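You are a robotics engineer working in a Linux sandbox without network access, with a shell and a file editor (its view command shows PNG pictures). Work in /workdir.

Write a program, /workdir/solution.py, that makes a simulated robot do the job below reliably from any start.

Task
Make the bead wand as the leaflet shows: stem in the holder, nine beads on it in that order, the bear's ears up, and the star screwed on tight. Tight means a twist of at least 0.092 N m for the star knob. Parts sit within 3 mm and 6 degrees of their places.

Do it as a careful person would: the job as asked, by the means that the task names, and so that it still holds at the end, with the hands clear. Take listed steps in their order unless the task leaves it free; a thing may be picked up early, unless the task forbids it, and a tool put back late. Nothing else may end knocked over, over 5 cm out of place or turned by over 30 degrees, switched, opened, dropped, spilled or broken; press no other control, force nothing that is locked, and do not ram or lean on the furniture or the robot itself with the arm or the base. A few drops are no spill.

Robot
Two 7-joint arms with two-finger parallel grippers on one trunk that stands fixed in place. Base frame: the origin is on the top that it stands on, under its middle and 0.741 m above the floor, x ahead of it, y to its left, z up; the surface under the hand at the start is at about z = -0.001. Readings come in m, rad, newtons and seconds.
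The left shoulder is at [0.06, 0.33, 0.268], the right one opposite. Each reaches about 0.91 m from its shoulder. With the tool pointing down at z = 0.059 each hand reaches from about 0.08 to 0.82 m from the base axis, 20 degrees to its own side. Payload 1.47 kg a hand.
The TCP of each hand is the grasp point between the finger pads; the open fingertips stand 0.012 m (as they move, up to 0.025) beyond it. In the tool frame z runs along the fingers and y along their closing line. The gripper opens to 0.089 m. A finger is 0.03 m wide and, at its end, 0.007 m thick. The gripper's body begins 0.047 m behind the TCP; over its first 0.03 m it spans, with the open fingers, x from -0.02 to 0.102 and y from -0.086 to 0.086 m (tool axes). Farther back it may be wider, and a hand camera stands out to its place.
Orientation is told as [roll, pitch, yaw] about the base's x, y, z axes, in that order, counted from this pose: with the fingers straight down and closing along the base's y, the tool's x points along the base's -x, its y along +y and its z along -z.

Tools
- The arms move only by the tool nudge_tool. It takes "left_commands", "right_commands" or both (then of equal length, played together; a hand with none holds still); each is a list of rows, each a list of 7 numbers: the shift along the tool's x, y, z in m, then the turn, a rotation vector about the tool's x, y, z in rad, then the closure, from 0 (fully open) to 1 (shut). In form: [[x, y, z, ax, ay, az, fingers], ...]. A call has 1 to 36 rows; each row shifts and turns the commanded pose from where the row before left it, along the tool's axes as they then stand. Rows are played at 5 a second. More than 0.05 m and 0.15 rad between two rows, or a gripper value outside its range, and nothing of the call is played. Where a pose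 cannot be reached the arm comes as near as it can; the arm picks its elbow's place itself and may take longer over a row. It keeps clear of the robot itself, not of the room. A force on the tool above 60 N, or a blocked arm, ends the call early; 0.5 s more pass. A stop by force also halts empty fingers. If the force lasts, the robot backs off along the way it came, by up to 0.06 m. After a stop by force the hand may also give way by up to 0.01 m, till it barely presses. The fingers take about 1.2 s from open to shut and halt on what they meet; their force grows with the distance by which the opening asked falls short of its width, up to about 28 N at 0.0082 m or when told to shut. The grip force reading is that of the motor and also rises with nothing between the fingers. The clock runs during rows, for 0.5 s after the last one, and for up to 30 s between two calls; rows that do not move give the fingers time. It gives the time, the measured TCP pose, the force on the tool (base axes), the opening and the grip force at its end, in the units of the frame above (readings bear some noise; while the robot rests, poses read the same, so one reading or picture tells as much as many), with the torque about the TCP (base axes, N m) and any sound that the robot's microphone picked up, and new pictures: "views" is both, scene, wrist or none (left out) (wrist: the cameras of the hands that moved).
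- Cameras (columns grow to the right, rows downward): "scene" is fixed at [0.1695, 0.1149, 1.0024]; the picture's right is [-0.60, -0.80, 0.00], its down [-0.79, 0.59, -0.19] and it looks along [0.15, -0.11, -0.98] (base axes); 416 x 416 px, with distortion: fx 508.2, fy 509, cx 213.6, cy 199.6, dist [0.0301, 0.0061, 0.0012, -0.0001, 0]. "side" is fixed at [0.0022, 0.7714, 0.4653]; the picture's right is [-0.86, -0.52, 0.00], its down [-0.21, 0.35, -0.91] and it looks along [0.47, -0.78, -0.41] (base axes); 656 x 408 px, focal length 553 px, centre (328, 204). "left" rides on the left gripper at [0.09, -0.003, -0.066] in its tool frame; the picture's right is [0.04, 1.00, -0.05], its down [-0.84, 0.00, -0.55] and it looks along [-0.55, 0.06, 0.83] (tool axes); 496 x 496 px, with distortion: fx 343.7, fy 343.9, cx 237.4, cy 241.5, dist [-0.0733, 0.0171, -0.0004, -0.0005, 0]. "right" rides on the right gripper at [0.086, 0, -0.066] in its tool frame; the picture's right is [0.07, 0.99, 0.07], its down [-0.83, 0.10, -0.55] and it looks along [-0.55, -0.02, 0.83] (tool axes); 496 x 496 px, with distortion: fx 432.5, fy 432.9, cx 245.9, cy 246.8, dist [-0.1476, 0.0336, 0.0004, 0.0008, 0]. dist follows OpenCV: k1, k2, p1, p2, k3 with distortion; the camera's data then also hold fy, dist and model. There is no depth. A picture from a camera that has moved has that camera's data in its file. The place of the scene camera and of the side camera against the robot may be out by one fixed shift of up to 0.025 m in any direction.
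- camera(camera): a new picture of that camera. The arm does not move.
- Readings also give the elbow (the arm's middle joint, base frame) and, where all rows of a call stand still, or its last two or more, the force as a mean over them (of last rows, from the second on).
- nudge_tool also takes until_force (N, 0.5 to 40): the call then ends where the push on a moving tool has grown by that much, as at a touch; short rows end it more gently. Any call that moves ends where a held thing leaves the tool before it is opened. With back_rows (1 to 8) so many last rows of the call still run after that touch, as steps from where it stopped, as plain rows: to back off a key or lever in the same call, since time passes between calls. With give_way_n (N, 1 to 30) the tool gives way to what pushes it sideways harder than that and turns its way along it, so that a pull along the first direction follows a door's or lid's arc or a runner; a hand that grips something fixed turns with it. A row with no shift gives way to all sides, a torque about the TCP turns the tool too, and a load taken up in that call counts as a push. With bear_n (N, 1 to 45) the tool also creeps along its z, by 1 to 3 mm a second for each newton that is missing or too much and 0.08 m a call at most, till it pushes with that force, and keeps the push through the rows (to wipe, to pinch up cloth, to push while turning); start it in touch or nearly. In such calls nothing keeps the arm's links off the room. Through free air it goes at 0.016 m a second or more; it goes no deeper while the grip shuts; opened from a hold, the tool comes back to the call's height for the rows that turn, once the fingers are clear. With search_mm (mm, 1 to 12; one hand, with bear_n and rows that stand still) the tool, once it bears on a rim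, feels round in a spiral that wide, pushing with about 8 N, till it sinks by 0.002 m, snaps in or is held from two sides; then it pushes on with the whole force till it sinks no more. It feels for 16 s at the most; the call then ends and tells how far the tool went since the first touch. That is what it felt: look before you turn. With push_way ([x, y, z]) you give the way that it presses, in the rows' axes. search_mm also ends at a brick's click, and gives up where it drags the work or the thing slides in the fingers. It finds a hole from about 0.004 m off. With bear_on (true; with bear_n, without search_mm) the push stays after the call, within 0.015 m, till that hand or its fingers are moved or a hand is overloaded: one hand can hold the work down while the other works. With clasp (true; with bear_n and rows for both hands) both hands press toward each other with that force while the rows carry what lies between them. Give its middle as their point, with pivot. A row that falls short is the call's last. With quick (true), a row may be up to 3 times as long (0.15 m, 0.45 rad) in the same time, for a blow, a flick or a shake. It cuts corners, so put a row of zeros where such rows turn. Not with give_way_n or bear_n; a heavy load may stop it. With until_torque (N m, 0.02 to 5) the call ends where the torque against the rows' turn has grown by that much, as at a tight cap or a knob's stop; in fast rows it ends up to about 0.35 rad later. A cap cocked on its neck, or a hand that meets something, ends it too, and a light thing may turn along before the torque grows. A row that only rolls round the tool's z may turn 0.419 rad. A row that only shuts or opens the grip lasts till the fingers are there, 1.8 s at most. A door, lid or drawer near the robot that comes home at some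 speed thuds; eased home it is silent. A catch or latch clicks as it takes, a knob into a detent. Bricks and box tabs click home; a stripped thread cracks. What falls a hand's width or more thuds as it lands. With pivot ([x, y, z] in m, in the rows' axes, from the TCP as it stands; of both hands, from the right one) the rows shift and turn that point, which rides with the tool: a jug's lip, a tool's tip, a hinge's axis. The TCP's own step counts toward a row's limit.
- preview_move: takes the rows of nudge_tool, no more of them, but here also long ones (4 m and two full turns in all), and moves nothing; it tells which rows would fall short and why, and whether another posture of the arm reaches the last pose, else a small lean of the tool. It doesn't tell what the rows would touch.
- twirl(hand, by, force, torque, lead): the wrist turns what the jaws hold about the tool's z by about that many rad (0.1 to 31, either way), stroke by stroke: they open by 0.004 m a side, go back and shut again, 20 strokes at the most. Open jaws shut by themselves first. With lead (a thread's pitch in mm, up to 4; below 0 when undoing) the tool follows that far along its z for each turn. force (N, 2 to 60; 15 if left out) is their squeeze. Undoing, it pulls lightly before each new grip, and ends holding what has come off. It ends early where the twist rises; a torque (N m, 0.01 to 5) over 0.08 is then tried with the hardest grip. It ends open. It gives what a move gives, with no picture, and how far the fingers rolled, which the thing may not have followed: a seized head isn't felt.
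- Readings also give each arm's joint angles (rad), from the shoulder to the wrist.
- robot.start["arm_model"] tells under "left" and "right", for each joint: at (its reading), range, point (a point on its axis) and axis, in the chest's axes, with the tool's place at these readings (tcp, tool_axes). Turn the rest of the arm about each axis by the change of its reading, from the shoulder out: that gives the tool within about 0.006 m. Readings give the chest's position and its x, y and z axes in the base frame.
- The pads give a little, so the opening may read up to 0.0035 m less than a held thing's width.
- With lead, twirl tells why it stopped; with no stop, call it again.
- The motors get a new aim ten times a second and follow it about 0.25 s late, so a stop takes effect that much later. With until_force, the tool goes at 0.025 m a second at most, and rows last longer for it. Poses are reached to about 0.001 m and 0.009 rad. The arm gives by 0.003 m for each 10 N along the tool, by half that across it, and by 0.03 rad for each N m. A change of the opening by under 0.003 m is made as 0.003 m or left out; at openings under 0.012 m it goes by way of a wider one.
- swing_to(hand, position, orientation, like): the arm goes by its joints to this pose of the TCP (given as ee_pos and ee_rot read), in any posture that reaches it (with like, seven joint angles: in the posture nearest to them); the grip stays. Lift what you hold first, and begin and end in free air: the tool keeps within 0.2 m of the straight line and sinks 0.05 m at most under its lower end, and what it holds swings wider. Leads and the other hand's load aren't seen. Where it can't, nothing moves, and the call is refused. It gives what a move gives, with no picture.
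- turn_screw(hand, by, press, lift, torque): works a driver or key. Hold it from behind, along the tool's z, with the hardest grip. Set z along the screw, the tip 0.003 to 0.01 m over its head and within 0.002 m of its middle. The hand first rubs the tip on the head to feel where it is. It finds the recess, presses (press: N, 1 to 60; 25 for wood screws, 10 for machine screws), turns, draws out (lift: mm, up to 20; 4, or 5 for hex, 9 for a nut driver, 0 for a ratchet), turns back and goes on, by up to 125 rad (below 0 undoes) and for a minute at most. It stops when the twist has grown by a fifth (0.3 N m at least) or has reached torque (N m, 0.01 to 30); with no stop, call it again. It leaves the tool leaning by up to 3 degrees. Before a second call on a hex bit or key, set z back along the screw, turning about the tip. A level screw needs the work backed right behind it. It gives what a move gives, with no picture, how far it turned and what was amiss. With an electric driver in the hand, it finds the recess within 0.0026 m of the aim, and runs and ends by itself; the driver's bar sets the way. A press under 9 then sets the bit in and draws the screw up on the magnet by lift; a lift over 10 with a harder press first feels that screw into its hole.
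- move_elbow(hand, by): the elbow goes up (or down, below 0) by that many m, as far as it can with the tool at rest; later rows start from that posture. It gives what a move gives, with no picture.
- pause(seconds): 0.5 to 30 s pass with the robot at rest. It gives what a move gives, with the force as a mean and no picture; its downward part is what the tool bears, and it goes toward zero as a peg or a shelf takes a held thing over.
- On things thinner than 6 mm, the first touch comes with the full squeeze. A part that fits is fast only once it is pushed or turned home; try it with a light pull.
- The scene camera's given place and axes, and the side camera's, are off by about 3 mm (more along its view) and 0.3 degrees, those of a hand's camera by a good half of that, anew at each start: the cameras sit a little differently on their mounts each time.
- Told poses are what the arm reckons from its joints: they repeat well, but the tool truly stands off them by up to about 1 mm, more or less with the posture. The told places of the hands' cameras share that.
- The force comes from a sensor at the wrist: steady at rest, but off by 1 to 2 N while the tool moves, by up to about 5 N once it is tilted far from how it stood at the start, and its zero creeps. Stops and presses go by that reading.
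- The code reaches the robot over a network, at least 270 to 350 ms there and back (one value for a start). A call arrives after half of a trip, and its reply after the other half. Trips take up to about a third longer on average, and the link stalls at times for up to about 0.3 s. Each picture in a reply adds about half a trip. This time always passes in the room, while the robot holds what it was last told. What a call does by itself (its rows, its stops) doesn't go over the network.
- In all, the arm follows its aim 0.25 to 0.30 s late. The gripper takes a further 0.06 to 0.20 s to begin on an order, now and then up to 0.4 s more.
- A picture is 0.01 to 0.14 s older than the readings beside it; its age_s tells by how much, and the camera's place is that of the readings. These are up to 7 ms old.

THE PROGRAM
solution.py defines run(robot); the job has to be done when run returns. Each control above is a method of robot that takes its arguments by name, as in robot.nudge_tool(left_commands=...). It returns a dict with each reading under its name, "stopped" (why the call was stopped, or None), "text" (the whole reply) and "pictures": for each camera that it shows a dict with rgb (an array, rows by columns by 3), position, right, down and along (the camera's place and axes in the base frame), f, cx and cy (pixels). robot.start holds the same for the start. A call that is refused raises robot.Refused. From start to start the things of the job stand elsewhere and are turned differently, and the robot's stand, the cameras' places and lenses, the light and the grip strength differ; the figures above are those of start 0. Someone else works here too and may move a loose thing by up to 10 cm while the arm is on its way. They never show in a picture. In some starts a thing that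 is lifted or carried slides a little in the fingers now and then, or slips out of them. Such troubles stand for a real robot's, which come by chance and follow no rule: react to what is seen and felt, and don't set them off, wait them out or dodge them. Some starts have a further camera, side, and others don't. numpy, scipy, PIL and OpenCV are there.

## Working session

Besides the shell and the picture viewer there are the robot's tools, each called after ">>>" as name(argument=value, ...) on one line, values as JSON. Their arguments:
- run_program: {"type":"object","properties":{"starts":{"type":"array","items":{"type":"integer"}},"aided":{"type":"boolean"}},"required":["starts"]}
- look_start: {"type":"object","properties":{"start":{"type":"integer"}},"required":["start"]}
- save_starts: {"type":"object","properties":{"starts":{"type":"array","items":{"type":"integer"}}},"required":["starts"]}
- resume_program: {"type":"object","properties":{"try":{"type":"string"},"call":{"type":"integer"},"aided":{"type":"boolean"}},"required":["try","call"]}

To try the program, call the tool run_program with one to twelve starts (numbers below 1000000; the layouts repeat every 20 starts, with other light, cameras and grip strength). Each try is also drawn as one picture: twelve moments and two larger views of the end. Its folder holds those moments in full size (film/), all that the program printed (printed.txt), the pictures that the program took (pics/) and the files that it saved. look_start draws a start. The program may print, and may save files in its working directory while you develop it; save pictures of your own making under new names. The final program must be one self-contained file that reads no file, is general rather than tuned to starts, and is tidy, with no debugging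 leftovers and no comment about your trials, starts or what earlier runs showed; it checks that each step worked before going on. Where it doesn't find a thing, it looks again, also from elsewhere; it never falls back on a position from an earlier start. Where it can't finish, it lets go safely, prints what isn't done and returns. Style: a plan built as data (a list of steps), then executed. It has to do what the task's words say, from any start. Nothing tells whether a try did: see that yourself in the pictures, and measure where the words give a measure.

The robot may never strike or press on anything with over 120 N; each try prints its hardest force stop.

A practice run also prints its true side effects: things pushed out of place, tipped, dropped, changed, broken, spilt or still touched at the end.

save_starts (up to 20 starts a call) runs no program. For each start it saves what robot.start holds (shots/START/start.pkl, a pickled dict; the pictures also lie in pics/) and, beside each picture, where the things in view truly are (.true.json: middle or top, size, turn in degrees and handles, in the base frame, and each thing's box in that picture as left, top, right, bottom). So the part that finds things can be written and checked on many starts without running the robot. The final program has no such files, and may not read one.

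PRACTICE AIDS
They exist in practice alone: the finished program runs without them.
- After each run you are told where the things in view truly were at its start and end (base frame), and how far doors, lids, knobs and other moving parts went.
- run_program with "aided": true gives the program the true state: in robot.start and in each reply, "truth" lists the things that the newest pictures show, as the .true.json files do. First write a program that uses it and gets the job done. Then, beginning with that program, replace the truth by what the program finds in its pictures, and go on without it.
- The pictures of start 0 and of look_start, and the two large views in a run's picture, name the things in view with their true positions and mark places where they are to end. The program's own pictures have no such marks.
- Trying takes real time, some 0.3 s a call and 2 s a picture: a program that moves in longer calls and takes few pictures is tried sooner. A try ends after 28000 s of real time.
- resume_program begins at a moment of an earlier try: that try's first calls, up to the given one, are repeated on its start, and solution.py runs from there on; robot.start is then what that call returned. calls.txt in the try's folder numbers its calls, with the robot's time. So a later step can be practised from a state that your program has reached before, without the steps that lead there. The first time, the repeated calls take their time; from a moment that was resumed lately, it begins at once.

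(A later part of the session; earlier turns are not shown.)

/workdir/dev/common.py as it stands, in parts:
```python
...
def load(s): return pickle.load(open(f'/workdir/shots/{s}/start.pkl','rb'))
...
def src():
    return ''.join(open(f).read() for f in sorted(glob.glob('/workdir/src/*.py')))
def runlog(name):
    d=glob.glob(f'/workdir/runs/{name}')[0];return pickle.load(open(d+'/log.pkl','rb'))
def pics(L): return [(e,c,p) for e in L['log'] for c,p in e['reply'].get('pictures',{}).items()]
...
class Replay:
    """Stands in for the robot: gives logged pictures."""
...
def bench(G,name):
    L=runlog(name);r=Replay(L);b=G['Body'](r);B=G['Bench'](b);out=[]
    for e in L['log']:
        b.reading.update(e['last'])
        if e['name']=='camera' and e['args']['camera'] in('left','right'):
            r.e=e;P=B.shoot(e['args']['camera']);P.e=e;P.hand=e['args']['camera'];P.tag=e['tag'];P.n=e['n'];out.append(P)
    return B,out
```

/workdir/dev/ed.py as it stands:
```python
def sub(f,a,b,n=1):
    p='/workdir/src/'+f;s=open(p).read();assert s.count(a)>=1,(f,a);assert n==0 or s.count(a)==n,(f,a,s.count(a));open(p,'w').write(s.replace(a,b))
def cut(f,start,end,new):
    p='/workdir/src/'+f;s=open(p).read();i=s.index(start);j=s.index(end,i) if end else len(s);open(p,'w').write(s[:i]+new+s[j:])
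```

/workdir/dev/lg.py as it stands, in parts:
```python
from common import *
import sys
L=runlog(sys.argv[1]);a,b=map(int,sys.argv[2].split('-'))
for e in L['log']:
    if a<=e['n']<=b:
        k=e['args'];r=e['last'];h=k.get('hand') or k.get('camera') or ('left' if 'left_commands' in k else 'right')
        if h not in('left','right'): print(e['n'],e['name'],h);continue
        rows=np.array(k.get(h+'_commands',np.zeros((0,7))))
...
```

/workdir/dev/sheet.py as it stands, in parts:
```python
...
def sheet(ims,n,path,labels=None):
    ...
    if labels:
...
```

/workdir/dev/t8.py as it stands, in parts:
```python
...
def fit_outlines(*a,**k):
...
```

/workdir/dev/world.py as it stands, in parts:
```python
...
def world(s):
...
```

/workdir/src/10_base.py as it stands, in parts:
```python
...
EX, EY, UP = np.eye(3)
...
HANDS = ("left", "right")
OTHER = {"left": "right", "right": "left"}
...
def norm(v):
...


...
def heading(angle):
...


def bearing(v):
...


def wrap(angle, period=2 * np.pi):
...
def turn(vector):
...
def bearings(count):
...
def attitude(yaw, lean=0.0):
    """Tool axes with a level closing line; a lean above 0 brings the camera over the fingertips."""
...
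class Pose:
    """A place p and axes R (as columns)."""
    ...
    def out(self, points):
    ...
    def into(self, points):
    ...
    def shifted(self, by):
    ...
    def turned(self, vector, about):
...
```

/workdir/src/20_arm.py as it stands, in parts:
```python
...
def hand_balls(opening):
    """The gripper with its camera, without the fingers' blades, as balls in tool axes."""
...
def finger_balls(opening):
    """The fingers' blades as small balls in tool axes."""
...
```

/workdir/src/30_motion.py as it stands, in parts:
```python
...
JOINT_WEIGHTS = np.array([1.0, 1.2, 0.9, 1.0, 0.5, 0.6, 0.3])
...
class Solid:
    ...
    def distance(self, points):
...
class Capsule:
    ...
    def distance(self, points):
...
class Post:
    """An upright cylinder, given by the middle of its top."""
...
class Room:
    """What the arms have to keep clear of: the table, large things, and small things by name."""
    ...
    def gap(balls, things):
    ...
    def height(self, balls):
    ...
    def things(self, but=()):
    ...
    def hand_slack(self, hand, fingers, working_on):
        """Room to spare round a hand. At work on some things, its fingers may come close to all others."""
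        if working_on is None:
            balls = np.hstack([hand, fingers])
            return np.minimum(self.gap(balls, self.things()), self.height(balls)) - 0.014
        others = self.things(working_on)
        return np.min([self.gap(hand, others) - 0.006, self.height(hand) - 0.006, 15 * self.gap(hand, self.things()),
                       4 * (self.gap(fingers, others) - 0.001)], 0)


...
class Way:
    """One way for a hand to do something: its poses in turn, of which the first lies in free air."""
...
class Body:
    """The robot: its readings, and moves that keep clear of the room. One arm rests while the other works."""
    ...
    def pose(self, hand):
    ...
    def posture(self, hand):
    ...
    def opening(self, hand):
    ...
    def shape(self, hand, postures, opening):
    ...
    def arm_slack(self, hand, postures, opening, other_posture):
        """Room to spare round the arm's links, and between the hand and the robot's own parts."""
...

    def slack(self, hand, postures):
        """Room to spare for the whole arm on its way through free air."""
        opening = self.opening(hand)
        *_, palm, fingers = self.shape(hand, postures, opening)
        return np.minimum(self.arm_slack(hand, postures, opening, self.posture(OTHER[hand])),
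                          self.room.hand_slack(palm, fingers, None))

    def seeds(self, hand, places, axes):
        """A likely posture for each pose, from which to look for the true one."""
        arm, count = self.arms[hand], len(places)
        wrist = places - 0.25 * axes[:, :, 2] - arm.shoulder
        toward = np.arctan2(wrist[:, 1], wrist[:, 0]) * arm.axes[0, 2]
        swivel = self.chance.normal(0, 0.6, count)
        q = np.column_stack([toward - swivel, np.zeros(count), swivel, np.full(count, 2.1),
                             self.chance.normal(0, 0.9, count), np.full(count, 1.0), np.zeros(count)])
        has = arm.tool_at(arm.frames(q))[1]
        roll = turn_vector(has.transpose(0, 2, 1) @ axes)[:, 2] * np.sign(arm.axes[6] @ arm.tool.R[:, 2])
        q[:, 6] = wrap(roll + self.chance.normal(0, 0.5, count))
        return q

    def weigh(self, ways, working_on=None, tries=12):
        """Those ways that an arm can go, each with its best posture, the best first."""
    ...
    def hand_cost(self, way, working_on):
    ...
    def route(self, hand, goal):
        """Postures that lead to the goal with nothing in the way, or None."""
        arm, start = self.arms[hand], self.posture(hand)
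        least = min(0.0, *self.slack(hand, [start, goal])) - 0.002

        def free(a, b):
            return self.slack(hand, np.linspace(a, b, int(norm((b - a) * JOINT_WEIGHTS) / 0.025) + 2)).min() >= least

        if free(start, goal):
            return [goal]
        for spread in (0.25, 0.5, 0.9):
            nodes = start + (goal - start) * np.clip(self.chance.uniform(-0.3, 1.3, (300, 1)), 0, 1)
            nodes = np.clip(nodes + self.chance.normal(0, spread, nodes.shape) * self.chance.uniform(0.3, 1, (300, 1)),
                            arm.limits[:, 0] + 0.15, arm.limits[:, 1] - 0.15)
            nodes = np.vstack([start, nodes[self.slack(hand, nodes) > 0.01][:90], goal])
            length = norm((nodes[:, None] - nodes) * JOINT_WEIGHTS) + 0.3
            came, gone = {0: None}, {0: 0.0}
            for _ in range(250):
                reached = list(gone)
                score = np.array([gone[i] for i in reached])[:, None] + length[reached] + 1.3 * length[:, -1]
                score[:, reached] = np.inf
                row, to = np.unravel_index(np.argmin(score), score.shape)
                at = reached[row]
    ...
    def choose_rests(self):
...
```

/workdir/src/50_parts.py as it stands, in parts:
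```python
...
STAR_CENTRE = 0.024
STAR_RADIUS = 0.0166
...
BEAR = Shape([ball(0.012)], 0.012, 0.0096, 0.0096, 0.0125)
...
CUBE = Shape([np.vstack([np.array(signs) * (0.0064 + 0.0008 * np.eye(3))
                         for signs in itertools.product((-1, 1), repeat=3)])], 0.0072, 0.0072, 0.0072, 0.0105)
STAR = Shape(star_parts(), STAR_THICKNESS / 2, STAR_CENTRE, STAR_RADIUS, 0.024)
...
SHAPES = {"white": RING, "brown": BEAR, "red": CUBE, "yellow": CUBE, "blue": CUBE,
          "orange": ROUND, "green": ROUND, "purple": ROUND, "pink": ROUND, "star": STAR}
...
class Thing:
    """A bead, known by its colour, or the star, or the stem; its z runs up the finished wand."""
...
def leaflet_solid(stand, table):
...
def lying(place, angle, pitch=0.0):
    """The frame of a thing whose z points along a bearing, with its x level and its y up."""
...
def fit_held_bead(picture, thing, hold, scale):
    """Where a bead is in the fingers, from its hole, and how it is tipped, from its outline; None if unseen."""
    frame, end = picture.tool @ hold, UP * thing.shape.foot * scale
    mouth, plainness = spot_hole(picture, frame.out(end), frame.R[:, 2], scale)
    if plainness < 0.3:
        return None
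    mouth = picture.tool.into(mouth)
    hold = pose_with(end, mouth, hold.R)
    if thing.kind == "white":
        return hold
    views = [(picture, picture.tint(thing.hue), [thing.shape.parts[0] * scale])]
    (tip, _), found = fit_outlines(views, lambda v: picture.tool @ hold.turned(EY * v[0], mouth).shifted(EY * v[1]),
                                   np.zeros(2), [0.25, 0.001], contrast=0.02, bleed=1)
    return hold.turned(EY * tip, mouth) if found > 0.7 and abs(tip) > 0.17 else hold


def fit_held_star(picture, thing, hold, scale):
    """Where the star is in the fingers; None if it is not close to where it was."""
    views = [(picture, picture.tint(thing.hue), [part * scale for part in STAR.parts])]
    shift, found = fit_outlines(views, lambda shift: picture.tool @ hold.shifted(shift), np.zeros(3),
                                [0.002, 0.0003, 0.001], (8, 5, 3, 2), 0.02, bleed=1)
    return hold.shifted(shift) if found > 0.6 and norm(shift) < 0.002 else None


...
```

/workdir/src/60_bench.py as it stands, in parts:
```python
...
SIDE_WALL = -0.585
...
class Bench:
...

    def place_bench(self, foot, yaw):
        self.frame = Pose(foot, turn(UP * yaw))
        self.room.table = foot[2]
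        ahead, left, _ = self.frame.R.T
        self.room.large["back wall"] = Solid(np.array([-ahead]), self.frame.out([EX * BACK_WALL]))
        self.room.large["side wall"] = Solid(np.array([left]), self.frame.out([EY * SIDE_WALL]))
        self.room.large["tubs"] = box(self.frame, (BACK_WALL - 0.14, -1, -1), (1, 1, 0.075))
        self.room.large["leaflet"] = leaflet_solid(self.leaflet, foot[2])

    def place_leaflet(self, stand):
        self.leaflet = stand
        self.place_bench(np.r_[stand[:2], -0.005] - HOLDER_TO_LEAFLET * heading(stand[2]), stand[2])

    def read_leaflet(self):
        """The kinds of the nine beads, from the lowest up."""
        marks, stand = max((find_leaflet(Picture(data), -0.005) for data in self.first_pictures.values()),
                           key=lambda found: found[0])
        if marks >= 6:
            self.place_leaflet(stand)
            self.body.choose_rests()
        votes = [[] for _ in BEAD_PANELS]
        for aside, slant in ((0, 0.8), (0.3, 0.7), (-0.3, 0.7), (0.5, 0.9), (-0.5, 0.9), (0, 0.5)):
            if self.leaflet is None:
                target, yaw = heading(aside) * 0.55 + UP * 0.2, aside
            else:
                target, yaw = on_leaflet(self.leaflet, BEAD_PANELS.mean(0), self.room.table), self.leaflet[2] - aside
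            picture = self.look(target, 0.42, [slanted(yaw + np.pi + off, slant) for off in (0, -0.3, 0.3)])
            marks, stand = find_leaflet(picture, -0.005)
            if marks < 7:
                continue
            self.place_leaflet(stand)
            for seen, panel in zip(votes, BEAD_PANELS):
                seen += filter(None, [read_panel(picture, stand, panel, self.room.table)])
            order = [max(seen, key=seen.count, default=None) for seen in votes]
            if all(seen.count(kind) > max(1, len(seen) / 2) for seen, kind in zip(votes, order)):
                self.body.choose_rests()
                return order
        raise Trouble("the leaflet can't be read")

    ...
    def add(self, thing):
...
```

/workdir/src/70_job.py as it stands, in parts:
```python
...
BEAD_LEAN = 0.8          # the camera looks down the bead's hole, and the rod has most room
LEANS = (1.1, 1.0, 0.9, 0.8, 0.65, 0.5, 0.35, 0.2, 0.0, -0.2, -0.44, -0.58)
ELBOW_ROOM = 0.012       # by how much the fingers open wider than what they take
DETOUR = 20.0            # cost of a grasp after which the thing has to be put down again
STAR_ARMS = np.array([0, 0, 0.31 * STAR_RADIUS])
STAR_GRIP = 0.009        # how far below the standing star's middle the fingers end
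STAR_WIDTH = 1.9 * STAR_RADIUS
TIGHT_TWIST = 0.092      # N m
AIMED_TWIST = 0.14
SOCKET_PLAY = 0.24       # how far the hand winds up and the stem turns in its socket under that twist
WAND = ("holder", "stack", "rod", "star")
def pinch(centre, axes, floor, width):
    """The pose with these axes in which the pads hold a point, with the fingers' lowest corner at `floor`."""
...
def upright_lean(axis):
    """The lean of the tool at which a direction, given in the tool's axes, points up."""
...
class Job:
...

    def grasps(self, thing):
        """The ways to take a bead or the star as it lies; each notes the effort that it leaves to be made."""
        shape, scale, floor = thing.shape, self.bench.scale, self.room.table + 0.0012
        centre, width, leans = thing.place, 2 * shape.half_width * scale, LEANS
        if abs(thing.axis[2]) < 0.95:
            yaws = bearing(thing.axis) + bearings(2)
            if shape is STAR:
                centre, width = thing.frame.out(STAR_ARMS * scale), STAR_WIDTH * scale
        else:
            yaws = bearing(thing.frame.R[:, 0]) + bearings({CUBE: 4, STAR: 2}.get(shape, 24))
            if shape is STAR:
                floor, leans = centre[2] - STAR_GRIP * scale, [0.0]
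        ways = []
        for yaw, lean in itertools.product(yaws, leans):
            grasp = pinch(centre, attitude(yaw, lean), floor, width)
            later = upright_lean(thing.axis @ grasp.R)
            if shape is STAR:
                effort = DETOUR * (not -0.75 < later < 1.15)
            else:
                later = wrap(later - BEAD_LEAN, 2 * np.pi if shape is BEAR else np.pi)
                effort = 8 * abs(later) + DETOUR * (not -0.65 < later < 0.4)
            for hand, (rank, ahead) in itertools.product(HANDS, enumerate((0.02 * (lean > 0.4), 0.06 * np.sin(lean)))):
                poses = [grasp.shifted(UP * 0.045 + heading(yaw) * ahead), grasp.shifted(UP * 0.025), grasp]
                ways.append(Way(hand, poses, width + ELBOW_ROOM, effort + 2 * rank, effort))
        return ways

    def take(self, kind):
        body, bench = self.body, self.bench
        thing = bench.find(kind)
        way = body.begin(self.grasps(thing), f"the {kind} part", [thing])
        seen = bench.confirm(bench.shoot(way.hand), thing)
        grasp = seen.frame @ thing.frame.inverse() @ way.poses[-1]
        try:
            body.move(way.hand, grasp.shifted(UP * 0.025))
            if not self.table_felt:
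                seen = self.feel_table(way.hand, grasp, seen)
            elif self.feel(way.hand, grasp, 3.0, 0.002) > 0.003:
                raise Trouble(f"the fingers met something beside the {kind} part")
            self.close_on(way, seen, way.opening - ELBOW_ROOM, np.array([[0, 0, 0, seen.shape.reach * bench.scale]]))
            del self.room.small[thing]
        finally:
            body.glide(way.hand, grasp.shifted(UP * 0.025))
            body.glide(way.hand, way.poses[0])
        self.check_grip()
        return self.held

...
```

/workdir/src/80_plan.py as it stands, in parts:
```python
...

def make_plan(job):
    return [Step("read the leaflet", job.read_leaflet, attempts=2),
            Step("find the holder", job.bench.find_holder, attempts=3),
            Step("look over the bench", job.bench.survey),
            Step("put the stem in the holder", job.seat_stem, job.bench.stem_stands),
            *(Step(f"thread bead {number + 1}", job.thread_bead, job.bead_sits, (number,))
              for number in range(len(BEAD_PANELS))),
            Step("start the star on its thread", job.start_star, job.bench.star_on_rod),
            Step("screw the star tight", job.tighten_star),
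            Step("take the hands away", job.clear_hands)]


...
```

View /workdir/out/s.png

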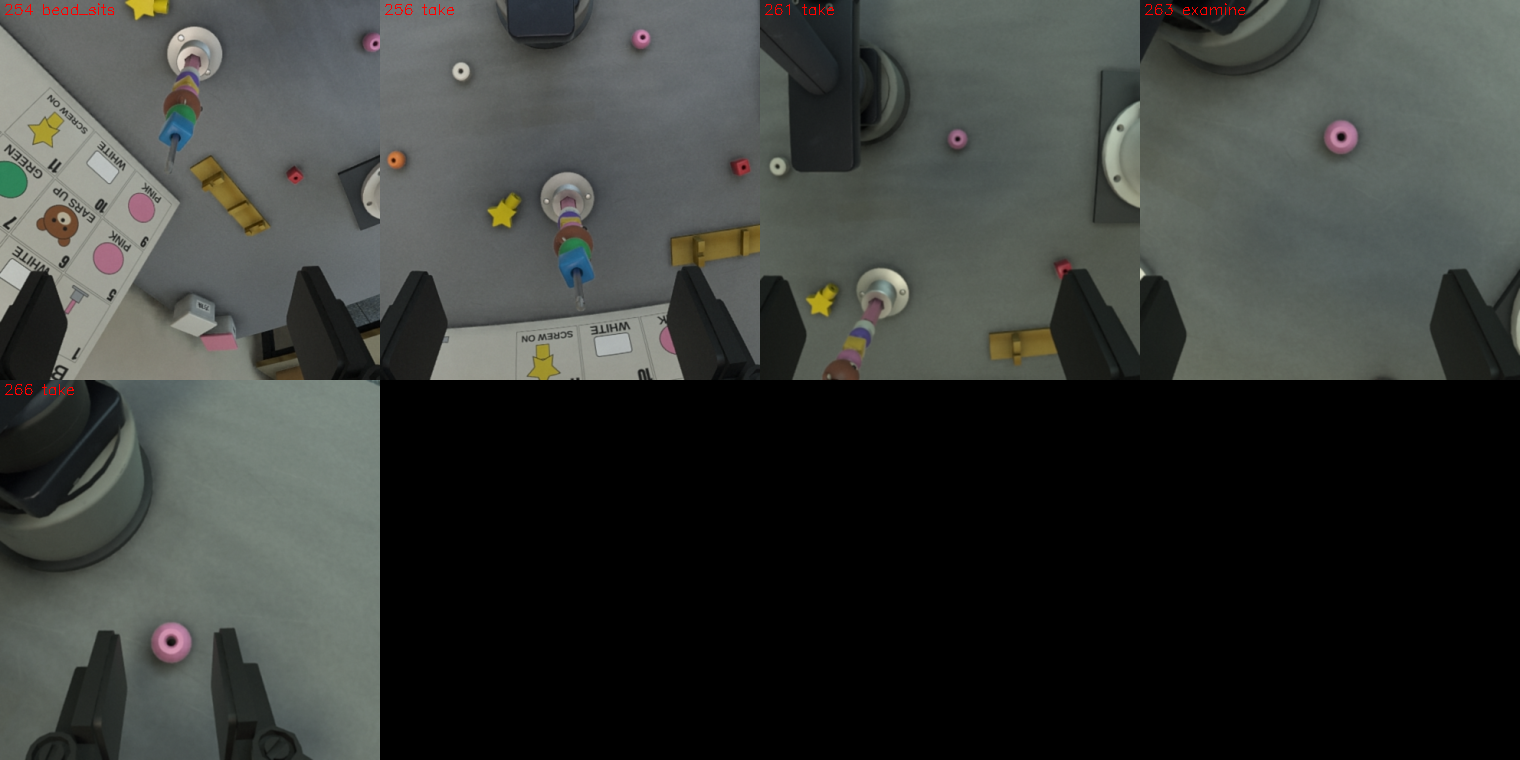

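```bash
cd /workdir/dev && python - <<'E'
from common import *
exec(src())
L=runlog('017_start8');b=Body(Replay(L));e0,e=L['log'][257],L['log'][258]
q0=np.array(e0['last']['right_joint angles']);q1=np.array(e['args']['like']);qs=np.array(e['last']['right_joint angles'])
print(e0['last']['time'],e['last']['time'])
rod=Post(np.array([.227,.02,.232]),.005)
Q=np.vstack([np.linspace(q0,q1,26)[12:],qs])
*_,palm,fing=b.shape('right',Q,.089)
for q,g,g2 in zip(Q,Room.gap(fing,[rod]),Room.gap(palm,[rod])): print(b.arms['right'].pose(q).p,round(g,4),round(g2,4))
print(int(norm((q1-q0)*JOINT_WEIGHTS)/.025)+2)
# how far do swings end from the posture asked
D=[];V=[]
for d in glob.glob('/workdir/runs/017*'):
    L=pickle.load(open(d+'/log.pkl','rb'))
    for a,e in zip(L['log'],L['log'][1:]):
        if e['name']=='swing_to' and not e['reply']['stopped']:
            h=e['args']['hand'];D.append(np.abs(np.array(e['last'][h+'_joint angles'])-e['args']['like']).max())
            V.append((np.abs(np.array(e['last'][h+'_joint angles'])-a['last'][h+'_joint angles']).max(),norm(np.array(e['last'][h+'_ee_pos'])-a['last'][h+'_ee_pos']),e['last']['time']-a['last']['time']))
print(np.percentile(D,[50,90,99,100]));V=np.array(V)
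for lo in np.arange(0,3,.25):
    m=(V[:,0]>lo)&(V[:,0]<lo+.25)
    if m.any(): print(lo,V[m][V[m,2].argmin()])
E
```

```text
526.9 529.3
[ 0.2928 -0.09    0.3045] 0.0919 0.1068
[ 0.2871 -0.0683  0.2942] 0.069 0.0878
[ 0.2799 -0.0469  0.283 ] 0.0463 0.0703
[ 0.2711 -0.026   0.2709] 0.0255 0.0557
[ 0.2607 -0.0057  0.258 ] 0.013 0.0462
[0.2488 0.0138 0.2444] 0.0248 0.0452
[0.2353 0.0325 0.2301] 0.0307 0.041
[0.2204 0.0501 0.2153] 0.0078 0.0149
[0.204  0.0667 0.1999] -0.008 -0.0086
[0.1863 0.082  0.1841] 0.0129 -0.004
[0.1673 0.096  0.168 ] 0.0359 0.0058
[0.1471 0.1085 0.1517] 0.0588 0.0252
[0.1258 0.1197 0.1352] 0.0814 0.0468
[0.1035 0.1292 0.1186] 0.1042 0.0686
[0.2046 0.07   0.2003] -0.0061 -0.0048
77
[0.019  0.0687 0.1903 0.3434]
0.0 [0.101  0.0183 1.1   ]
0.25 [0.276 0.063 1.3  ]
0.5 [0.578  0.0589 1.6   ]
0.75 [0.829  0.0433 1.9   ]
1.0 [1.008  0.0608 2.1   ]
1.25 [1.412 0.134 2.4  ]
1.5 [1.529  0.0425 2.7   ]
1.75 [1.777  0.0434 3.    ]
2.0 [2.019  0.0775 3.3   ]
2.25 [2.262  0.0294 3.5   ]
2.5 [2.524  0.0371 3.9   ]
2.75 [2.775  0.0603 4.2   ]
```

```bash
cd /workdir/dev && ls ../runs/017_start8; cat > rp.py <<'E'
# replay a logged run with a given source up to a call; gives the namespace and the job
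from common import *
import sys,types
class Halt(BaseException): pass
class Rep:
    class Refused(Exception): pass
    def __init__(s,L,upto): s.start=L['start'];s.log=L['log'];s.i=0;s.upto=upto
    def __getattr__(s,name):
        def g(**k):
            if s.i+1>=s.upto: raise Halt
            e=s.log[s.i]
            if name=='swing_to' and (e['name']!=name or np.abs(np.array(k['like'])-e['args']['like']).max()>1e-3): raise s.Refused()
            assert e['name']==name,(e['n'],name,e['name']);s.i+=1;return e['reply']
        return g
def replay(name,upto,source=None):
    m=types.ModuleType('sol');sys.modules['sol']=m;G=m.__dict__
    exec(source or src(),G);r=Rep(runlog(name),upto);jobs=[];mp=G['make_plan']
    G['make_plan']=lambda j:(jobs.append(j),mp(j))[1]
    try: G['run'](r)
    except Halt: pass
    return G,jobs[0]
E
cp -r ../src /tmp/src017; time python - <<'E'
from rp import *
G,J=replay('017_start8',259);globals().update({k:v for k,v in G.items() if not k.startswith('__')})
b=J.body;q0=b.posture('right');q1=b.way.posture
print(b.slack('right',np.linspace(q0,q1,26)));print(list(b.room.small)[:12])
*links,palm,f=b.shape('right',[q0,q1],.089)
for k,t in b.room.large.items(): print(k,Room.gap(np.hstack(links[1:]),[t]))
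E
```

```text
calls.txt
film
film.png
log.pkl
notes.txt
pics
printed.txt
solution.py
thread bead 4: the fingers didn't close on the pink part
[-0.0315 -0.0283 -0.0242 -0.0191 -0.0131 -0.006   0.0021  0.0111  0.0137  0.0137  0.0137  0.0137  0.0137  0.0137  0.0137  0.0113 -0.0009  0.0112  0.0137 -0.0068 -0.0226
 -0.0177 -0.0079  0.0114  0.0137  0.0137]
['holder', 'flange', ((-0.015, -0.03, 0.0), (0.015, -0.012, 0.134)), ((-0.015, -0.03, 0.011), (0.015, -0.002, 0.019)), ((-0.015, -0.03, 0.053), (0.015, -0.002, 0.061)), ((-0.015, -0.03, 0.111), (0.015, 0.003, 0.12)), 'rod', 'stack', Thing(kind='star', frame=Pose(p=array([ 0.238 , -0.0545,  0.0025]), R=array([[1., 0., 0.],
       [0., 1., 0.],
       [0., 0., 1.]])), hue=np.float32(51.31105)), Thing(kind='red', frame=Pose(p=array([0.1939, 0.2316, 0.0034]), R=array([[1., 0., 0.],
       [0., 1., 0.],
       [0., 0., 1.]])), hue=np.float32(357.06998)), Thing(kind='orange', frame=Pose(p=array([ 0.173 , -0.1821,  0.0034]), R=array([[1., 0., 0.],
       [0., 1., 0.],
       [0., 0., 1.]])), hue=np.float32(22.016218)), Thing(kind='white', frame=Pose(p=array([ 0.0751, -0.0972,  0.0006]), R=array([[1., 0., 0.],
       [0., 1., 0.],
       [0., 0., 1.]])), hue=np.float32(0.0))]
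back wall [0.331  0.3415]
side wall [-0.0065  0.247 ]
tubs [0.422  0.2288]
leaflet [0.3631 0.286 ]
real	0m40.653s
user	0m39.720s
sys	0m0.460s
```

```bash
cd /workdir/dev && python - <<'E'
from common import *
exec(src())
D=[]
for d in glob.glob('/workdir/runs/017*'):
    L=pickle.load(open(d+'/log.pkl','rb'));b=Body(Replay(L))
    for a,e in zip(L['log'],L['log'][1:]):
        if e['name']=='swing_to' and not e['reply']['stopped']:
            h=e['args']['hand'];q0=np.array(a['last'][h+'_joint angles']);q1=np.array(e['last'][h+'_joint angles']);q2=np.array(e['args']['like'])
            S=b.shape(h,[q1,q2],.05);M=b.shape(h,[(q0+q1)/2,(q0+q2)/2],.05)
            D.append((norm(np.diff(np.hstack(S),axis=0)[0]).max(),norm(np.diff(np.hstack(M[-2:]),axis=0)[0]).max()))
print(np.percentile(D,[50,90,99,100],axis=0))
E
python lg.py 017_start11 330-372 | cut -c1-200 | awk 'NR<12 || /STOP/'; grep -n "star\|torque grew" ../runs/017_start11/notes.txt | cut -c1-260 | tail -12
```

```text
[[0.003  0.0008]
 [0.0077 0.0019]
 [0.0173 0.0048]
 [0.0315 0.008 ]]
330 l camera  -> [343.2, 64.7, 276.1] [-0.002, -0.002, -1.18] o 0.0108 F [0.0, -0.1, 0.1] T [0.02, 0.01, -0.01] 
331 l nudge_ 2r [31.0, 0.2, 4.5]  c1.00  -> [331.4, 94.0, 271.2] [-0.002, 0.0, -1.18] o 0.0108 F [0.0, -0.2, 0.1] T [0.03, 0.0, 0.0] 
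332 l nudge_ 12r [-0.0, 0.1, 18.0]  c1.00 until_force=2.5 -> [331.8, 93.9, 255.1] [-0.004, 0.0, -1.18] o 0.0108 F [-0.2, -0.1, 0.8] T [0.0, 0.0, 0.0] STOP
333 l nudge_ 20r [0.0, 0.0, 0.0] [0.0, 0.0, 3.14] c1.00 bear_n=3 until_torque=0.06 -> [331.0, 93.8, 254.6] [0.0, 0.005, 1.96] o 0.0108 F [-0.2, -1.0, 3.0] T [-0.19, 0.03, 0.01] 
334 l nudge_ 1r [0.0, 0.0, 0.0]  c0.75  -> [331.1, 93.9, 254.1] [0.002, 0.004, 1.963] o 0.0224 F [0.1, -0.1, 0.2] T [0.02, 0.01, -0.01] 
335 l nudge_ 3r [0.2, 0.0, -50.0]  c0.75  -> [331.2, 93.6, 304.9] [0.002, 0.005, 1.963] o 0.0224 F [0.1, 0.1, 0.1] T [-0.01, 0.02, 0.0] 
336 l nudge_ 1r [0.0, 0.0, 0.0]  c0.00  -> [331.4, 93.6, 304.4] [0.002, 0.004, 1.965] o 0.0888 F [0.1, 0.0, 0.2] T [0.01, 0.02, -0.01] 
337 l swing_  -> [305.1, 96.1, 348.6] [-0.009, 0.145, 3.142] o 0.0888 F [0.6, -0.1, -0.5] T [0.02, 0.08, 0.0] 
338 l camera  -> [305.1, 96.1, 348.6] [-0.009, 0.145, 3.142] o 0.0888 F [0.6, -0.1, -0.5] T [0.02, 0.08, 0.0] 
339 l swing_  -> [305.2, 96.1, 348.5] [-0.009, 0.143, 3.14] o 0.0888 F [0.5, -0.2, -0.2] T [0.03, 0.08, 0.0] 
340 l camera  -> [305.2, 96.1, 348.5] [-0.009, 0.143, 3.14] o 0.0888 F [0.5, -0.2, -0.2] T [0.03, 0.08, 0.0] 
355 l nudge_ 16r [0.0, 0.0, 0.0] [0.0, 0.0, 3.14] c1.00 bear_n=2 until_torque=0.05 -> [332.0, 91.9, 254.8] [0.0, -0.005, 3.037] o 0.0108 F [-0.2, 0.1, 0.6] T [-0.01, 0.03, 0.0] STOP
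92:[325] measure_held star hold [-0.2, -0.2, 16.3] lean 0.0 found 1.00 open 0.0108 err [0.8, -0.0, -3.9] tilt 0 true 0
93:[330] measure_held star hold [-0.7, -0.2, 16.8] lean 0.0 found 1.00 open 0.0108 err [-0.2, 0.2, -2.3] tilt 0 true 0
97:[338] star_on_rod ([0.6, -0.3, 20.3], 112, [([0.331, 0.092, 0.113], 86.0, 0), ([0.331, 0.092, 0.235], -67.0, 0)])
98:[338] STEP start the star on its thread True 660.6
99:[340] star_on_rod ([0.6, -0.3, 20.3], 112, [([0.331, 0.092, 0.113], 86.0, 0), ([0.331, 0.092, 0.235], -67.0, 0)])
100:[355]    (screw the star tight) nudge_tool stopped in row 12 (left hand): the torque grew by the amount asked; the commanded pose is now the measured one
101:[360] star_on_rod ([0.8, -0.8, 20.3], -6, [([0.331, 0.092, 0.113], 92.0, 0), ([0.331, 0.092, 0.234], 174.0, 0)])
102:[429] star_on_rod ([-1.1, -0.5, 20.3], 30, [([0.331, 0.093, 0.113], 98.0, 0), ([0.331, 0.093, 0.234], 30.0, 0)])
103:[464]    (screw the star tight) nudge_tool stopped in row 3 (left hand): the torque grew by the amount asked; the commanded pose is now the measured one
104:[469] star_on_rod ([0.9, -0.1, 20.3], 8, [([0.331, 0.093, 0.113], 88.0, 0), ([0.331, 0.093, 0.232], 8.0, 0)])
105:[497] pull_star_tight (None, [0.02, 0.02, 0.02, 0.02, 0.02, 0.03, 0.02, 0.02, 0.02, 0.02, 0.02, 0.02, 0.07, 0.1, 0.09, 0.08, 0.1, 0.1, 0.11, 0.12, 0.12, 0.12, 0.12, 0.13, 0.14, 0.14, 0.15, 0.18, 0.17, 0.02])
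106:[499] STEP screw the star tight True 923.1
```

```bash
cd /workdir/dev && grep -h pull_star_tight ../runs/017_start12/notes.txt ../runs/017_start16/notes.txt| cut -c1-260; python lg.py 017_start13 236-246 | cut -c1-200; grep -n "take pink\|examine ('pink\|measure_held pink" ../runs/017_start13/notes.txt | cut -c1-170|sed -n 5,8p;  python - <<'E'
from common import *
L=runlog('017_start13')
for e in L['log'][230:251]:
    if e['name']=='camera': print(e['n'],[(t['centre'],t['tilt']) for t in e['reply']['truth'] if 'pink round' in t['name']])
exec(src())
L=runlog('017_start19');b=Body(Replay(L))
for e in L['log'][298:370]:
    if e['name']=='camera':
        b.reading.update(e['last']);h=e['args']['camera']
        if b.opening(h)<.013: print(e['n'],[(b.pose(h).into(t['centre'])*1e3,t['tilt']) for t in e['reply']['truth'] if 'star' in t['name']])
ims=[]
for r,ns in (('017_start13',range(232,251)),):
    for e,c,p in pics(runlog(r)):
        if e['n'] in ns: ims.append(cv2.resize(p['rgb'],(380,380)))
sheet(ims[-6:],3,'/workdir/out/s.png',['']*6)
E
```

```text
[449] pull_star_tight (None, [0.01, 0.01, 0.0, 0.01, 0.01, 0.04, 0.05, 0.06, 0.06, 0.06, 0.06, 0.07, 0.08, 0.09, 0.09, 0.1, 0.11, 0.1, 0.11, 0.13, 0.12, 0.12, 0.16, 0.11, 0.14, 0.14, 0.11, 0.11, 0.09, 0.08])
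[444] pull_star_tight (None, [0.01, -0.02, -0.02, -0.02, -0.01, -0.02, -0.02, -0.01, -0.02, -0.02, -0.02, 0.0, 0.04, 0.03, 0.05, 0.06, 0.06, 0.06, 0.07, 0.08, 0.07, 0.09, 0.09, 0.1, 0.11, 0.1, 0.13, 0.13, 0.16, -0.01])
236 l nudge_ 1r [0.0, 0.0, 0.0]  c0.65  -> [260.0, 330.2, 408.4] [0.0, 0.002, 0.0] o 0.0308 F [-0.5, -0.6, -0.4] T [0.07, -0.06, 0.01] 
237 l swing_  -> [60.9, -159.4, 66.3] [0.0, 0.801, 0.491] o 0.0308 F [0.0, 0.3, -0.5] T [-0.05, 0.05, 0.03] 
238 l camera  -> [60.9, -159.4, 66.3] [0.0, 0.801, 0.491] o 0.0308 F [0.0, 0.3, -0.5] T [-0.05, 0.05, 0.03] 
239 l nudge_ 2r [-0.1, -0.4, 28.6]  c0.65  -> [42.5, -170.1, 46.9] [-0.002, 0.801, 0.487] o 0.0308 F [-0.1, 0.1, -0.3] T [-0.03, 0.04, 0.02] 
240 l nudge_ 13r [-17.9, -0.0, 17.4]  c0.65 until_force=3.0 -> [43.2, -169.4, 22.1] [-0.004, 0.801, 0.485] o 0.0308 F [0.1, 0.1, -0.2] T [-0.02, 0.05, 0.0] 
241 l nudge_ 1r [0.0, 0.0, 0.0]  c1.00  -> [43.2, -169.5, 22.0] [-0.004, 0.801, 0.487] o 0.0176 F [0.3, 0.2, -0.1] T [-0.04, 0.07, 0.0] 
242 l nudge_ 2r [17.9, 0.0, -17.4]  c1.00  -> [42.6, -169.1, 47.3] [-0.002, 0.801, 0.487] o 0.0176 F [0.4, -0.1, -0.2] T [0.0, 0.07, -0.04] 
243 l nudge_ 2r [0.1, 0.3, -28.6]  c1.00  -> [60.9, -158.8, 66.8] [-0.004, 0.801, 0.485] o 0.0176 F [0.5, -0.1, 0.1] T [0.01, 0.05, -0.04] 
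244 l camera  -> [60.9, -158.8, 66.8] [-0.004, 0.801, 0.485] o 0.0176 F [0.5, -0.1, 0.1] T [0.01, 0.05, -0.04] 
245 l swing_  -> [407.3, -65.8, 152.9] [-0.236, 0.635, 0.567] o 0.0176 F [-0.4, 0.3, -0.2] T [-0.04, -0.03, 0.05] 
246 l swing_  -> [410.2, 62.1, 266.7] [-0.005, 0.801, 0.52] o 0.0176 F [0.4, 0.2, -0.3] T [-0.04, 0.08, 0.0] 
68:[234] examine ('pink', [36.6, -172.2, 0.9])
69:[243] take pink left cost 1.5 at [36.4, -172.8, 0.9] axis [0. 0. 1.] hold [-9.9, 0.0, 20.2] w 0.0176 table -0.0067
70:[244] measure_held pink hold [-10.1, 0.1, 20.0] lean 45.9 found 1.00 open 0.0176 err [0.9, 0.1, -0.0] tilt 0 true 0
71:[250] measure_held pink hold [-11.8, -1.6, 18.1] lean 45.9 found 0.98 open 0.0176 err [-1.2, -2.1, 0.3] tilt 0 true 18
232 [([0.343, 0.024, 0.118], 0), ([0.037, -0.172, 0.0], 0)]
234 [([0.343, 0.024, 0.118], 0), ([0.037, -0.172, 0.0], 0)]
238 [([0.343, 0.024, 0.118], 0), ([0.037, -0.172, 0.0], 0)]
244 [([0.343, 0.024, 0.118], 0), ([0.055, -0.162, 0.045], 0)]
248 [([0.343, 0.024, 0.118], 0), ([0.406, 0.059, 0.246], 18)]
250 [([0.343, 0.024, 0.118], 0), ([0.371, 0.04, 0.236], 18)]
308 [(array([-1.2641, -0.461 , 23.0963]), 0)]
331 [(array([-1.5095, -0.3761, 20.7   ]), 0)]
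335 [(array([-1.1039,  0.4483, 24.0038]), 0)]
337 [(array([-1.982 ,  0.1476, 23.61  ]), 0)]
361 [(array([-2.1704,  0.0399, 20.2935]), 0)]
365 [(array([-2.1218, -0.279 , 20.3   ]), 0)]
367 [(array([-1.6548,  0.7102, 20.5034]), 0)]
```

View /workdir/out/s.png

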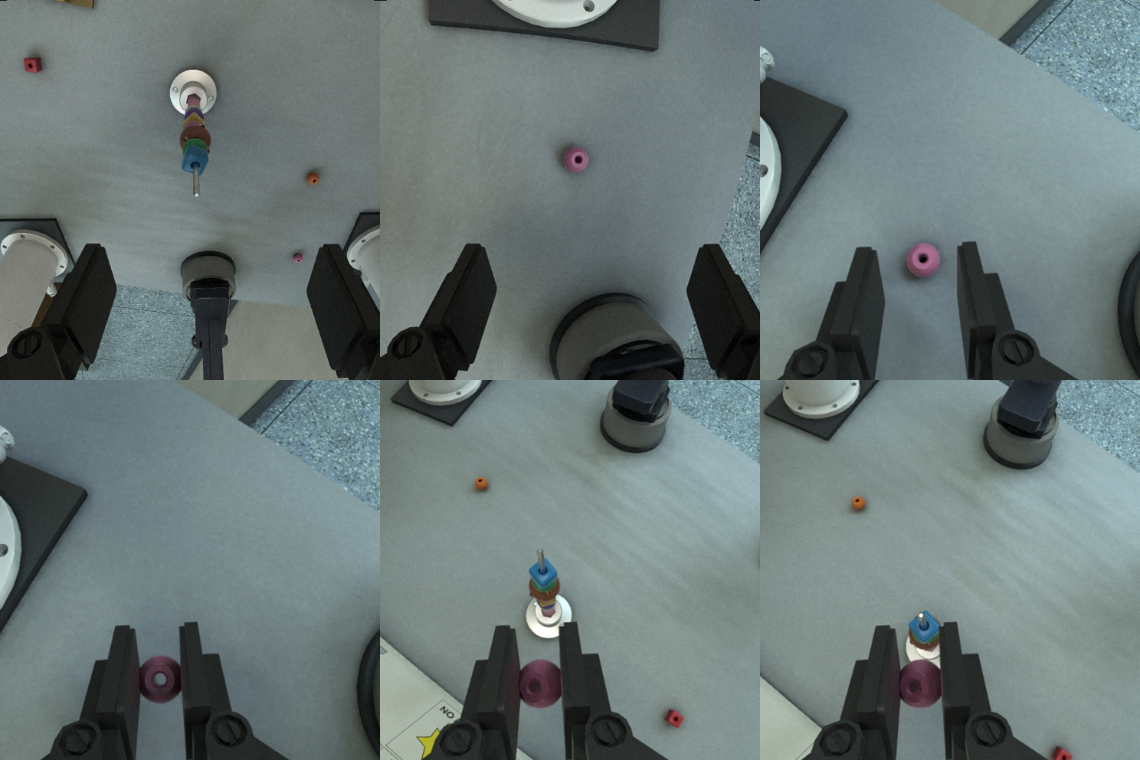

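```bash
cd /workdir/dev && python - <<'E'
from ed import *
cut('30_motion.py','    def slack(self, hand, postures):','    def seeds','''    def slack(self, hand, postures):
        """Room to spare on the way through free air: for the arm, and for the hand."""
        opening = self.opening(hand)
        *_, palm, fingers = self.shape(hand, postures, opening)
        return np.column_stack([self.arm_slack(hand, postures, opening, self.posture(OTHER[hand])),
                                self.room.hand_slack(palm, fingers, None)])

''')
cut('30_motion.py','        least = min(0.0, *self.slack','        if free(start, goal):','''        lack = np.minimum(self.slack(hand, [start, goal]), 0)

        def free(a, b):
            """Where the start or the goal lacks room, the way may lack some too, but only near there."""
            postures = np.linspace(a, b, int(norm((b - a) * JOINT_WEIGHTS) / 0.02) + 2)
            near = np.clip(1.2 - norm((postures[:, None] - [start, goal]) * JOINT_WEIGHTS) / 0.6, 0, 1)
            return np.all(self.slack(hand, postures) >= (near[..., None] * lack).min(1) - 0.002)

''')
sub('30_motion.py','nodes[self.slack(hand, nodes) > 0.01]','nodes[self.slack(hand, nodes).min(1) > 0.01]')
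sub('30_motion.py','''            return np.minimum(self.gap(balls, self.things()), self.height(balls)) - 0.014''','''            return np.minimum(self.gap(balls, self.things()), self.height(balls)) - 0.015''')
sub('60_bench.py','''self.frame.out([EY * SIDE_WALL]))''','''self.frame.out([EY * (SIDE_WALL + doubt)]))''')
sub('60_bench.py','''    def place_bench(self, foot, yaw):
''','''    def place_bench(self, foot, yaw, doubt=0.0):
''')
sub('60_bench.py','''leaflet_solid(self.leaflet, foot[2])
''','''leaflet_solid(self.leaflet, foot[2])
        self.body.choose_rests()
''')
sub('60_bench.py','heading(stand[2]), stand[2])','heading(stand[2]), stand[2], 0.04)')
sub('60_bench.py','''            self.place_leaflet(stand)
            self.body.choose_rests()
''','''            self.place_leaflet(stand)
''')
sub('60_bench.py','''                self.body.choose_rests()
                return order''','''                return order''')
cut('50_parts.py','    (tip, _), found = fit_outlines','def fit_held_star','''    tilt, found = fit_outlines(views, lambda tilt: picture.tool @ hold.turned(hold.R[:, :2] @ tilt, mouth), np.zeros(2),
                               [0.3, 0.3], (9, 6, 4, 2.5, 2), 0.02, bleed=1)
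    return hold.turned(hold.R[:, :2] @ tilt, mouth) if found > 0.7 and norm(tilt) > 0.16 else hold


''')
cut('70_job.py','    def grasps(self, thing):','    def take(self, kind):','''    def pinches(self, thing):
        """The poses in which the pads would hold a bead or the star as it lies, each with its width between them."""
        shape, scale, floor = thing.shape, self.bench.scale, self.room.table + 0.0012
        centre, width, leans = thing.place, 2 * shape.half_width * scale, LEANS
        if abs(thing.axis[2]) > 0.95:
            yaws = bearing(thing.frame.R[:, 0]) + bearings({CUBE: 4, STAR: 2}.get(shape, 24))
            grips = [(yaw, centre, width) for yaw in yaws]
            if shape is STAR:
                floor, leans = centre[2] - STAR_GRIP * scale, [0.0]
        elif shape is STAR:
            grips = [(bearing(thing.axis) + yaw, thing.frame.out(UP * at * scale), span * scale)
                     for yaw, (at, span) in zip(bearings(4), [STAR_CROSSWISE, STAR_LENGTHWISE] * 2)]
        else:
            grips = [(bearing(thing.axis) + yaw, centre, width) for yaw in bearings(4 if shape is CUBE else 2)]
        for (yaw, centre, width), lean in itertools.product(grips, leans):
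            yield pinch(centre, attitude(yaw, lean), floor, width), width

    def grasps(self, thing):
        """The ways to take a bead or the star; each notes the effort that it leaves to be made."""
        ways = []
        for grasp, width in self.pinches(thing):
            axis = thing.axis @ grasp.R
            later, lean = upright_lean(axis), upright_lean(grasp.R[2])
            if thing.shape is STAR:
                effort, direct = 0.0, -0.75 < later < 1.15
            else:
                later = wrap(later - BEAD_LEAN, 2 * np.pi if thing.shape is BEAR else np.pi)
                effort, direct = 8 * abs(later), -0.65 < later < 0.4
            if abs(axis[1]) > 0.5 or not direct:
                effort = DETOUR + abs(lean - 0.3)
            back = np.cross(grasp.R[:, 1], UP)
            for hand, (rank, ahead) in itertools.product(HANDS, enumerate((0.02 * (lean > 0.4), 0.06 * np.sin(lean)))):
                poses = [grasp.shifted(UP * 0.045 + back * ahead), grasp.shifted(UP * 0.025), grasp]
                ways.append(Way(hand, poses, width + ELBOW_ROOM, effort + 2 * rank, effort))
        return ways

''')
sub('70_job.py','''STAR_ARMS = np.array([0, 0, 0.31 * STAR_RADIUS])
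''','')
sub('70_job.py','''STAR_WIDTH = 1.9 * STAR_RADIUS
''','''STAR_WIDTH = 1.9 * STAR_RADIUS
STAR_CROSSWISE = (0.31 * STAR_RADIUS, STAR_WIDTH)  # grips on the lying star: where along its axis, and how wide
STAR_LENGTHWISE = ((STAR_RADIUS - STAR_CENTRE) / 2, STAR_RADIUS + STAR_CENTRE)
''')
E
python hb.py '017_start13' >/dev/null; python t8.py 2>&1 | grep pink | head -4
cat > map.py <<'E'
from world import *
import multiprocessing as mp,sys
def job(a):
    s,kind,y=a;J=world(s);B=J.bench;rng=np.random.default_rng(int(y*1000)+5000)
    for t in B.things: del J.room.small[t]
    row=''
    for x in np.arange(-.16,.15,.02):
        p=B.frame.out((x,y,0));ang=rng.uniform(0,6.28)
        t=Thing(kind,lying(p+UP*.0056*B.scale,ang,-.05),0) if kind=='star' else Thing(kind,Pose(p+UP*SHAPES[kind].foot*B.scale,turn(UP*ang)),0)
        if min(o.distance(t.place*(1,1,0)+UP*J.room.table) for o in J.room.things())<t.shape.reach*B.scale+.004: row+='#';continue
        B.add(t);w=J.body.weigh(J.grasps(t),[t]);del J.room.small[t]
        row+='X' if not w else 'd' if w[0].note>=DETOUR else '.'
    return row
if __name__=='__main__':
    ys=np.arange(.24,-.25,-.02);cols=[(int(s),k) for s in sys.argv[1].split(',') for k in sys.argv[2].split(',')]
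    with mp.Pool(8) as p: R=p.map(job,[(s,k,y) for y in ys for s,k in cols])
    print(cols)
    for i,y in enumerate(ys): print(f'{y:5.2f}',' | '.join(R[i*len(cols):(i+1)*len(cols)]))
E
export OMP_NUM_THREADS=1 OPENBLAS_NUM_THREADS=1; nproc; time python world.py; time python map.py 18,11 star,blue,pink
```

```text
    017_start13 pink 18 14.4 0.98 True 45.9
    017_start13 pink 18 12.6 0.95 True 45.9
    017_start13 pink 18 12.4 0.97 True 45.9
    017_start13 pink 16 9.2 0.98 True 45.9
1
0 [ 0.369  0.048 -0.001] ['purple[0.332, 0.049] 4.7/14']
1 [ 0.312 -0.186 -0.01 ] ['yellow[0.273, -0.233] 4.7/4']
2 [ 0.312  0.019 -0.006] []
3 [ 0.314 -0.001 -0.007] []
4 [ 0.329  0.    -0.007] []
5 [ 0.299  0.025 -0.007] ['brown[0.44, 0.178] 4.1/48']
6 [ 0.345 -0.067 -0.008] []
7 [ 0.34  -0.012 -0.002] []
8 [ 0.226  0.019 -0.005] ['pink[0.101, -0.005] 4.5/13']
9 [ 0.273  0.074 -0.008] ['blue[0.403, 0.186] 4.8/8', 'yellow[0.418, 0.068] 5.4/2']
10 [ 0.34   0.03  -0.001] ['blue[0.439, 0.011] inf/0']
11 [ 0.331  0.092 -0.001] []
12 [ 0.324 -0.082 -0.004] []
13 [ 0.344  0.024 -0.006] []
14 [0.268 0.086 0.   ] []
15 [ 0.355 -0.03  -0.008] []
16 [ 0.31  -0.111 -0.001] []
17 [ 0.257 -0.092 -0.004] []
18 [ 0.258 -0.112 -0.009] ['star[0.313, -0.09] inf/0']
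19 [0.355 0.031 0.   ] ['blue[0.363, 0.068] 5.0/2']
Still running in the background as job /tmp/bash_jobs.1000/23fbd196d08a (pid 4547).
real	1m52.790s
user	3m33.607s
sys	0m2.852s
```

```bash
kill -- -$(cat /tmp/bash_jobs.1000/23fbd196d08a/pid); cd /workdir/dev && nproc && cat > why.py <<'E'
from world import *
import sys
J=world(int(sys.argv[1]));B=J.bench;b=J.body;R=J.room;t=[t for t in B.things if t.kind==sys.argv[2]][0]
print(B.frame.into(t.place),B.frame.into(np.r_[B.leaflet[:2],0]))
names={**R.large,**{(k if isinstance(k,str) else getattr(k,'kind','rest')):v for k,v in R.small.items() if k is not t}}
for w in J.grasps(t)[::4]:
    g=w.poses[-1];txt=''
    for pose in (w.poses[0],g):
      for bl in (hand_balls(w.opening),finger_balls(w.opening)):
        balls=np.column_stack([pose.out(bl[:,:3]),bl[:,3]])[None];d={k:Room.gap(balls,[v])[0] for k,v in names.items()};k=min(d,key=d.get);txt+=f' {k} {d[k]*1e3:.0f}'
    l=upright_lean(g.R[2])
    if np.abs(l-np.array([1.1,.8,.5,.2,0,-.2,-.58])).min()<.01: print(round(np.degrees(bearing(np.cross(g.R[:,1],UP)))),round(l,2),txt,round(b.hand_cost(w,[t]),1))
E
python why.py 18 star; python why.py 10 blue
```

```text
2
[0.052  0.0286 0.0065] [0.1441 0.0509 0.0088]
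118 1.1  stack 25 stack 13 holder 5 flange -4 inf
118 0.8  stack 18 stack 12 holder 1 flange -4 inf
118 0.5  stack 10 stack 11 stack -7 flange -3 inf
118 0.2  stack -15 stack 8 stack -15 flange -2 inf
118 0.0  stack -25 stack 8 stack -25 flange -3 inf
118 -0.2  stack -12 stack 8 stack -12 flange -2 inf
118 -0.58  stack -1 stack 8 stack -1 flange -3 inf
-152 1.1  stack -26 stack 7 stack -27 white 2 inf
-152 0.8  stack -24 stack 8 stack -31 white 6 inf
-152 0.5  stack -35 stack 11 stack -47 white 7 inf
-152 0.2  stack -26 stack 27 stack -31 white 3 inf
-152 0.0  stack -19 stack 33 stack -19 white 4 inf
-152 -0.2  stack 2 stack 34 stack 2 white 4 inf
-152 -0.58  leaflet 7 stack 28 leaflet -16 white 6 inf
-62 1.1  leaflet 16 stack 14 leaflet 4 flange -4 inf
-62 0.8  stack 21 stack 13 holder 3 flange -4 inf
-62 0.5  stack 12 stack 12 stack -5 flange -3 inf
-62 0.2  stack -12 stack 8 stack -12 flange -2 inf
-62 0.0  stack -25 stack 8 stack -25 flange -3 inf
-62 -0.2  stack -15 stack 8 stack -15 flange -2 inf
-62 -0.58  stack -4 stack 8 stack -4 flange -3 inf
28 1.1  leaflet -20 white 49 leaflet -28 white 9 inf
28 0.8  leaflet 14 stack 48 leaflet 6 white 8 inf
28 0.5  stack 1 stack 47 stack -17 white 5 inf
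28 0.2  stack -20 stack 34 stack -20 white 4 inf
28 0.0  stack -12 stack 33 stack -12 white 4 inf
28 -0.2  stack -24 stack 27 stack -31 white 3 inf
28 -0.58  stack -39 stack 26 stack -39 white 7 inf
[ 0.1003 -0.0119  0.0081] [0.1642 0.0015 0.0014]
-62 1.1  leaflet -4 star 34 leaflet -17 star -5 inf
-62 0.8  leaflet 20 star 34 leaflet 7 star -6 inf
-62 0.5  leaflet 33 star 34 leaflet 20 star -5 inf
-62 0.2  stack 42 star 34 star 21 star -5 inf
-62 0.0  stack 36 star 34 star 20 star -5 inf
-62 -0.2  stack 18 star 34 stack 18 star -5 inf
-62 -0.58  stack 8 star 34 stack 8 star -4 inf
28 1.1  leaflet -48 leaflet 39 leaflet -56 star 4 inf
28 0.8  leaflet -13 leaflet 44 leaflet -21 star 3 inf
28 0.5  leaflet 17 leaflet 46 leaflet 9 star 1 inf
28 0.2  stack 26 star 39 stack 26 star 1 inf
28 0.0  stack 28 star 34 star 24 star 0 inf
28 -0.2  stack 15 star 34 stack 15 star -1 inf
28 -0.58  stack -6 star 36 stack -6 star 5 inf
118 1.1  stack -2 star 35 stack -5 star -5 inf
118 0.8  stack -6 star 36 stack 0 star -5 inf
118 0.5  stack -2 star 37 stack 9 star -5 inf
118 0.2  stack 18 star 34 stack 16 star -5 inf
118 0.0  stack 36 star 34 star 20 star -5 inf
118 -0.2  leaflet 43 star 34 leaflet 21 star -5 inf
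118 -0.58  leaflet 15 star 34 leaflet -8 star -5 inf
-152 1.1  stack -22 star 34 stack -7 star 0 inf
-152 0.8  stack -13 star 34 stack -8 star 2 inf
-152 0.5  stack -7 star 34 stack -4 star 4 inf
-152 0.2  stack 15 star 34 stack 15 star -1 inf
-152 0.0  stack 35 star 34 leaflet 12 star 0 inf
-152 -0.2  leaflet 12 star 39 leaflet -10 star 1 inf
-152 -0.58  leaflet -20 star 38 leaflet -43 star 1 inf
```

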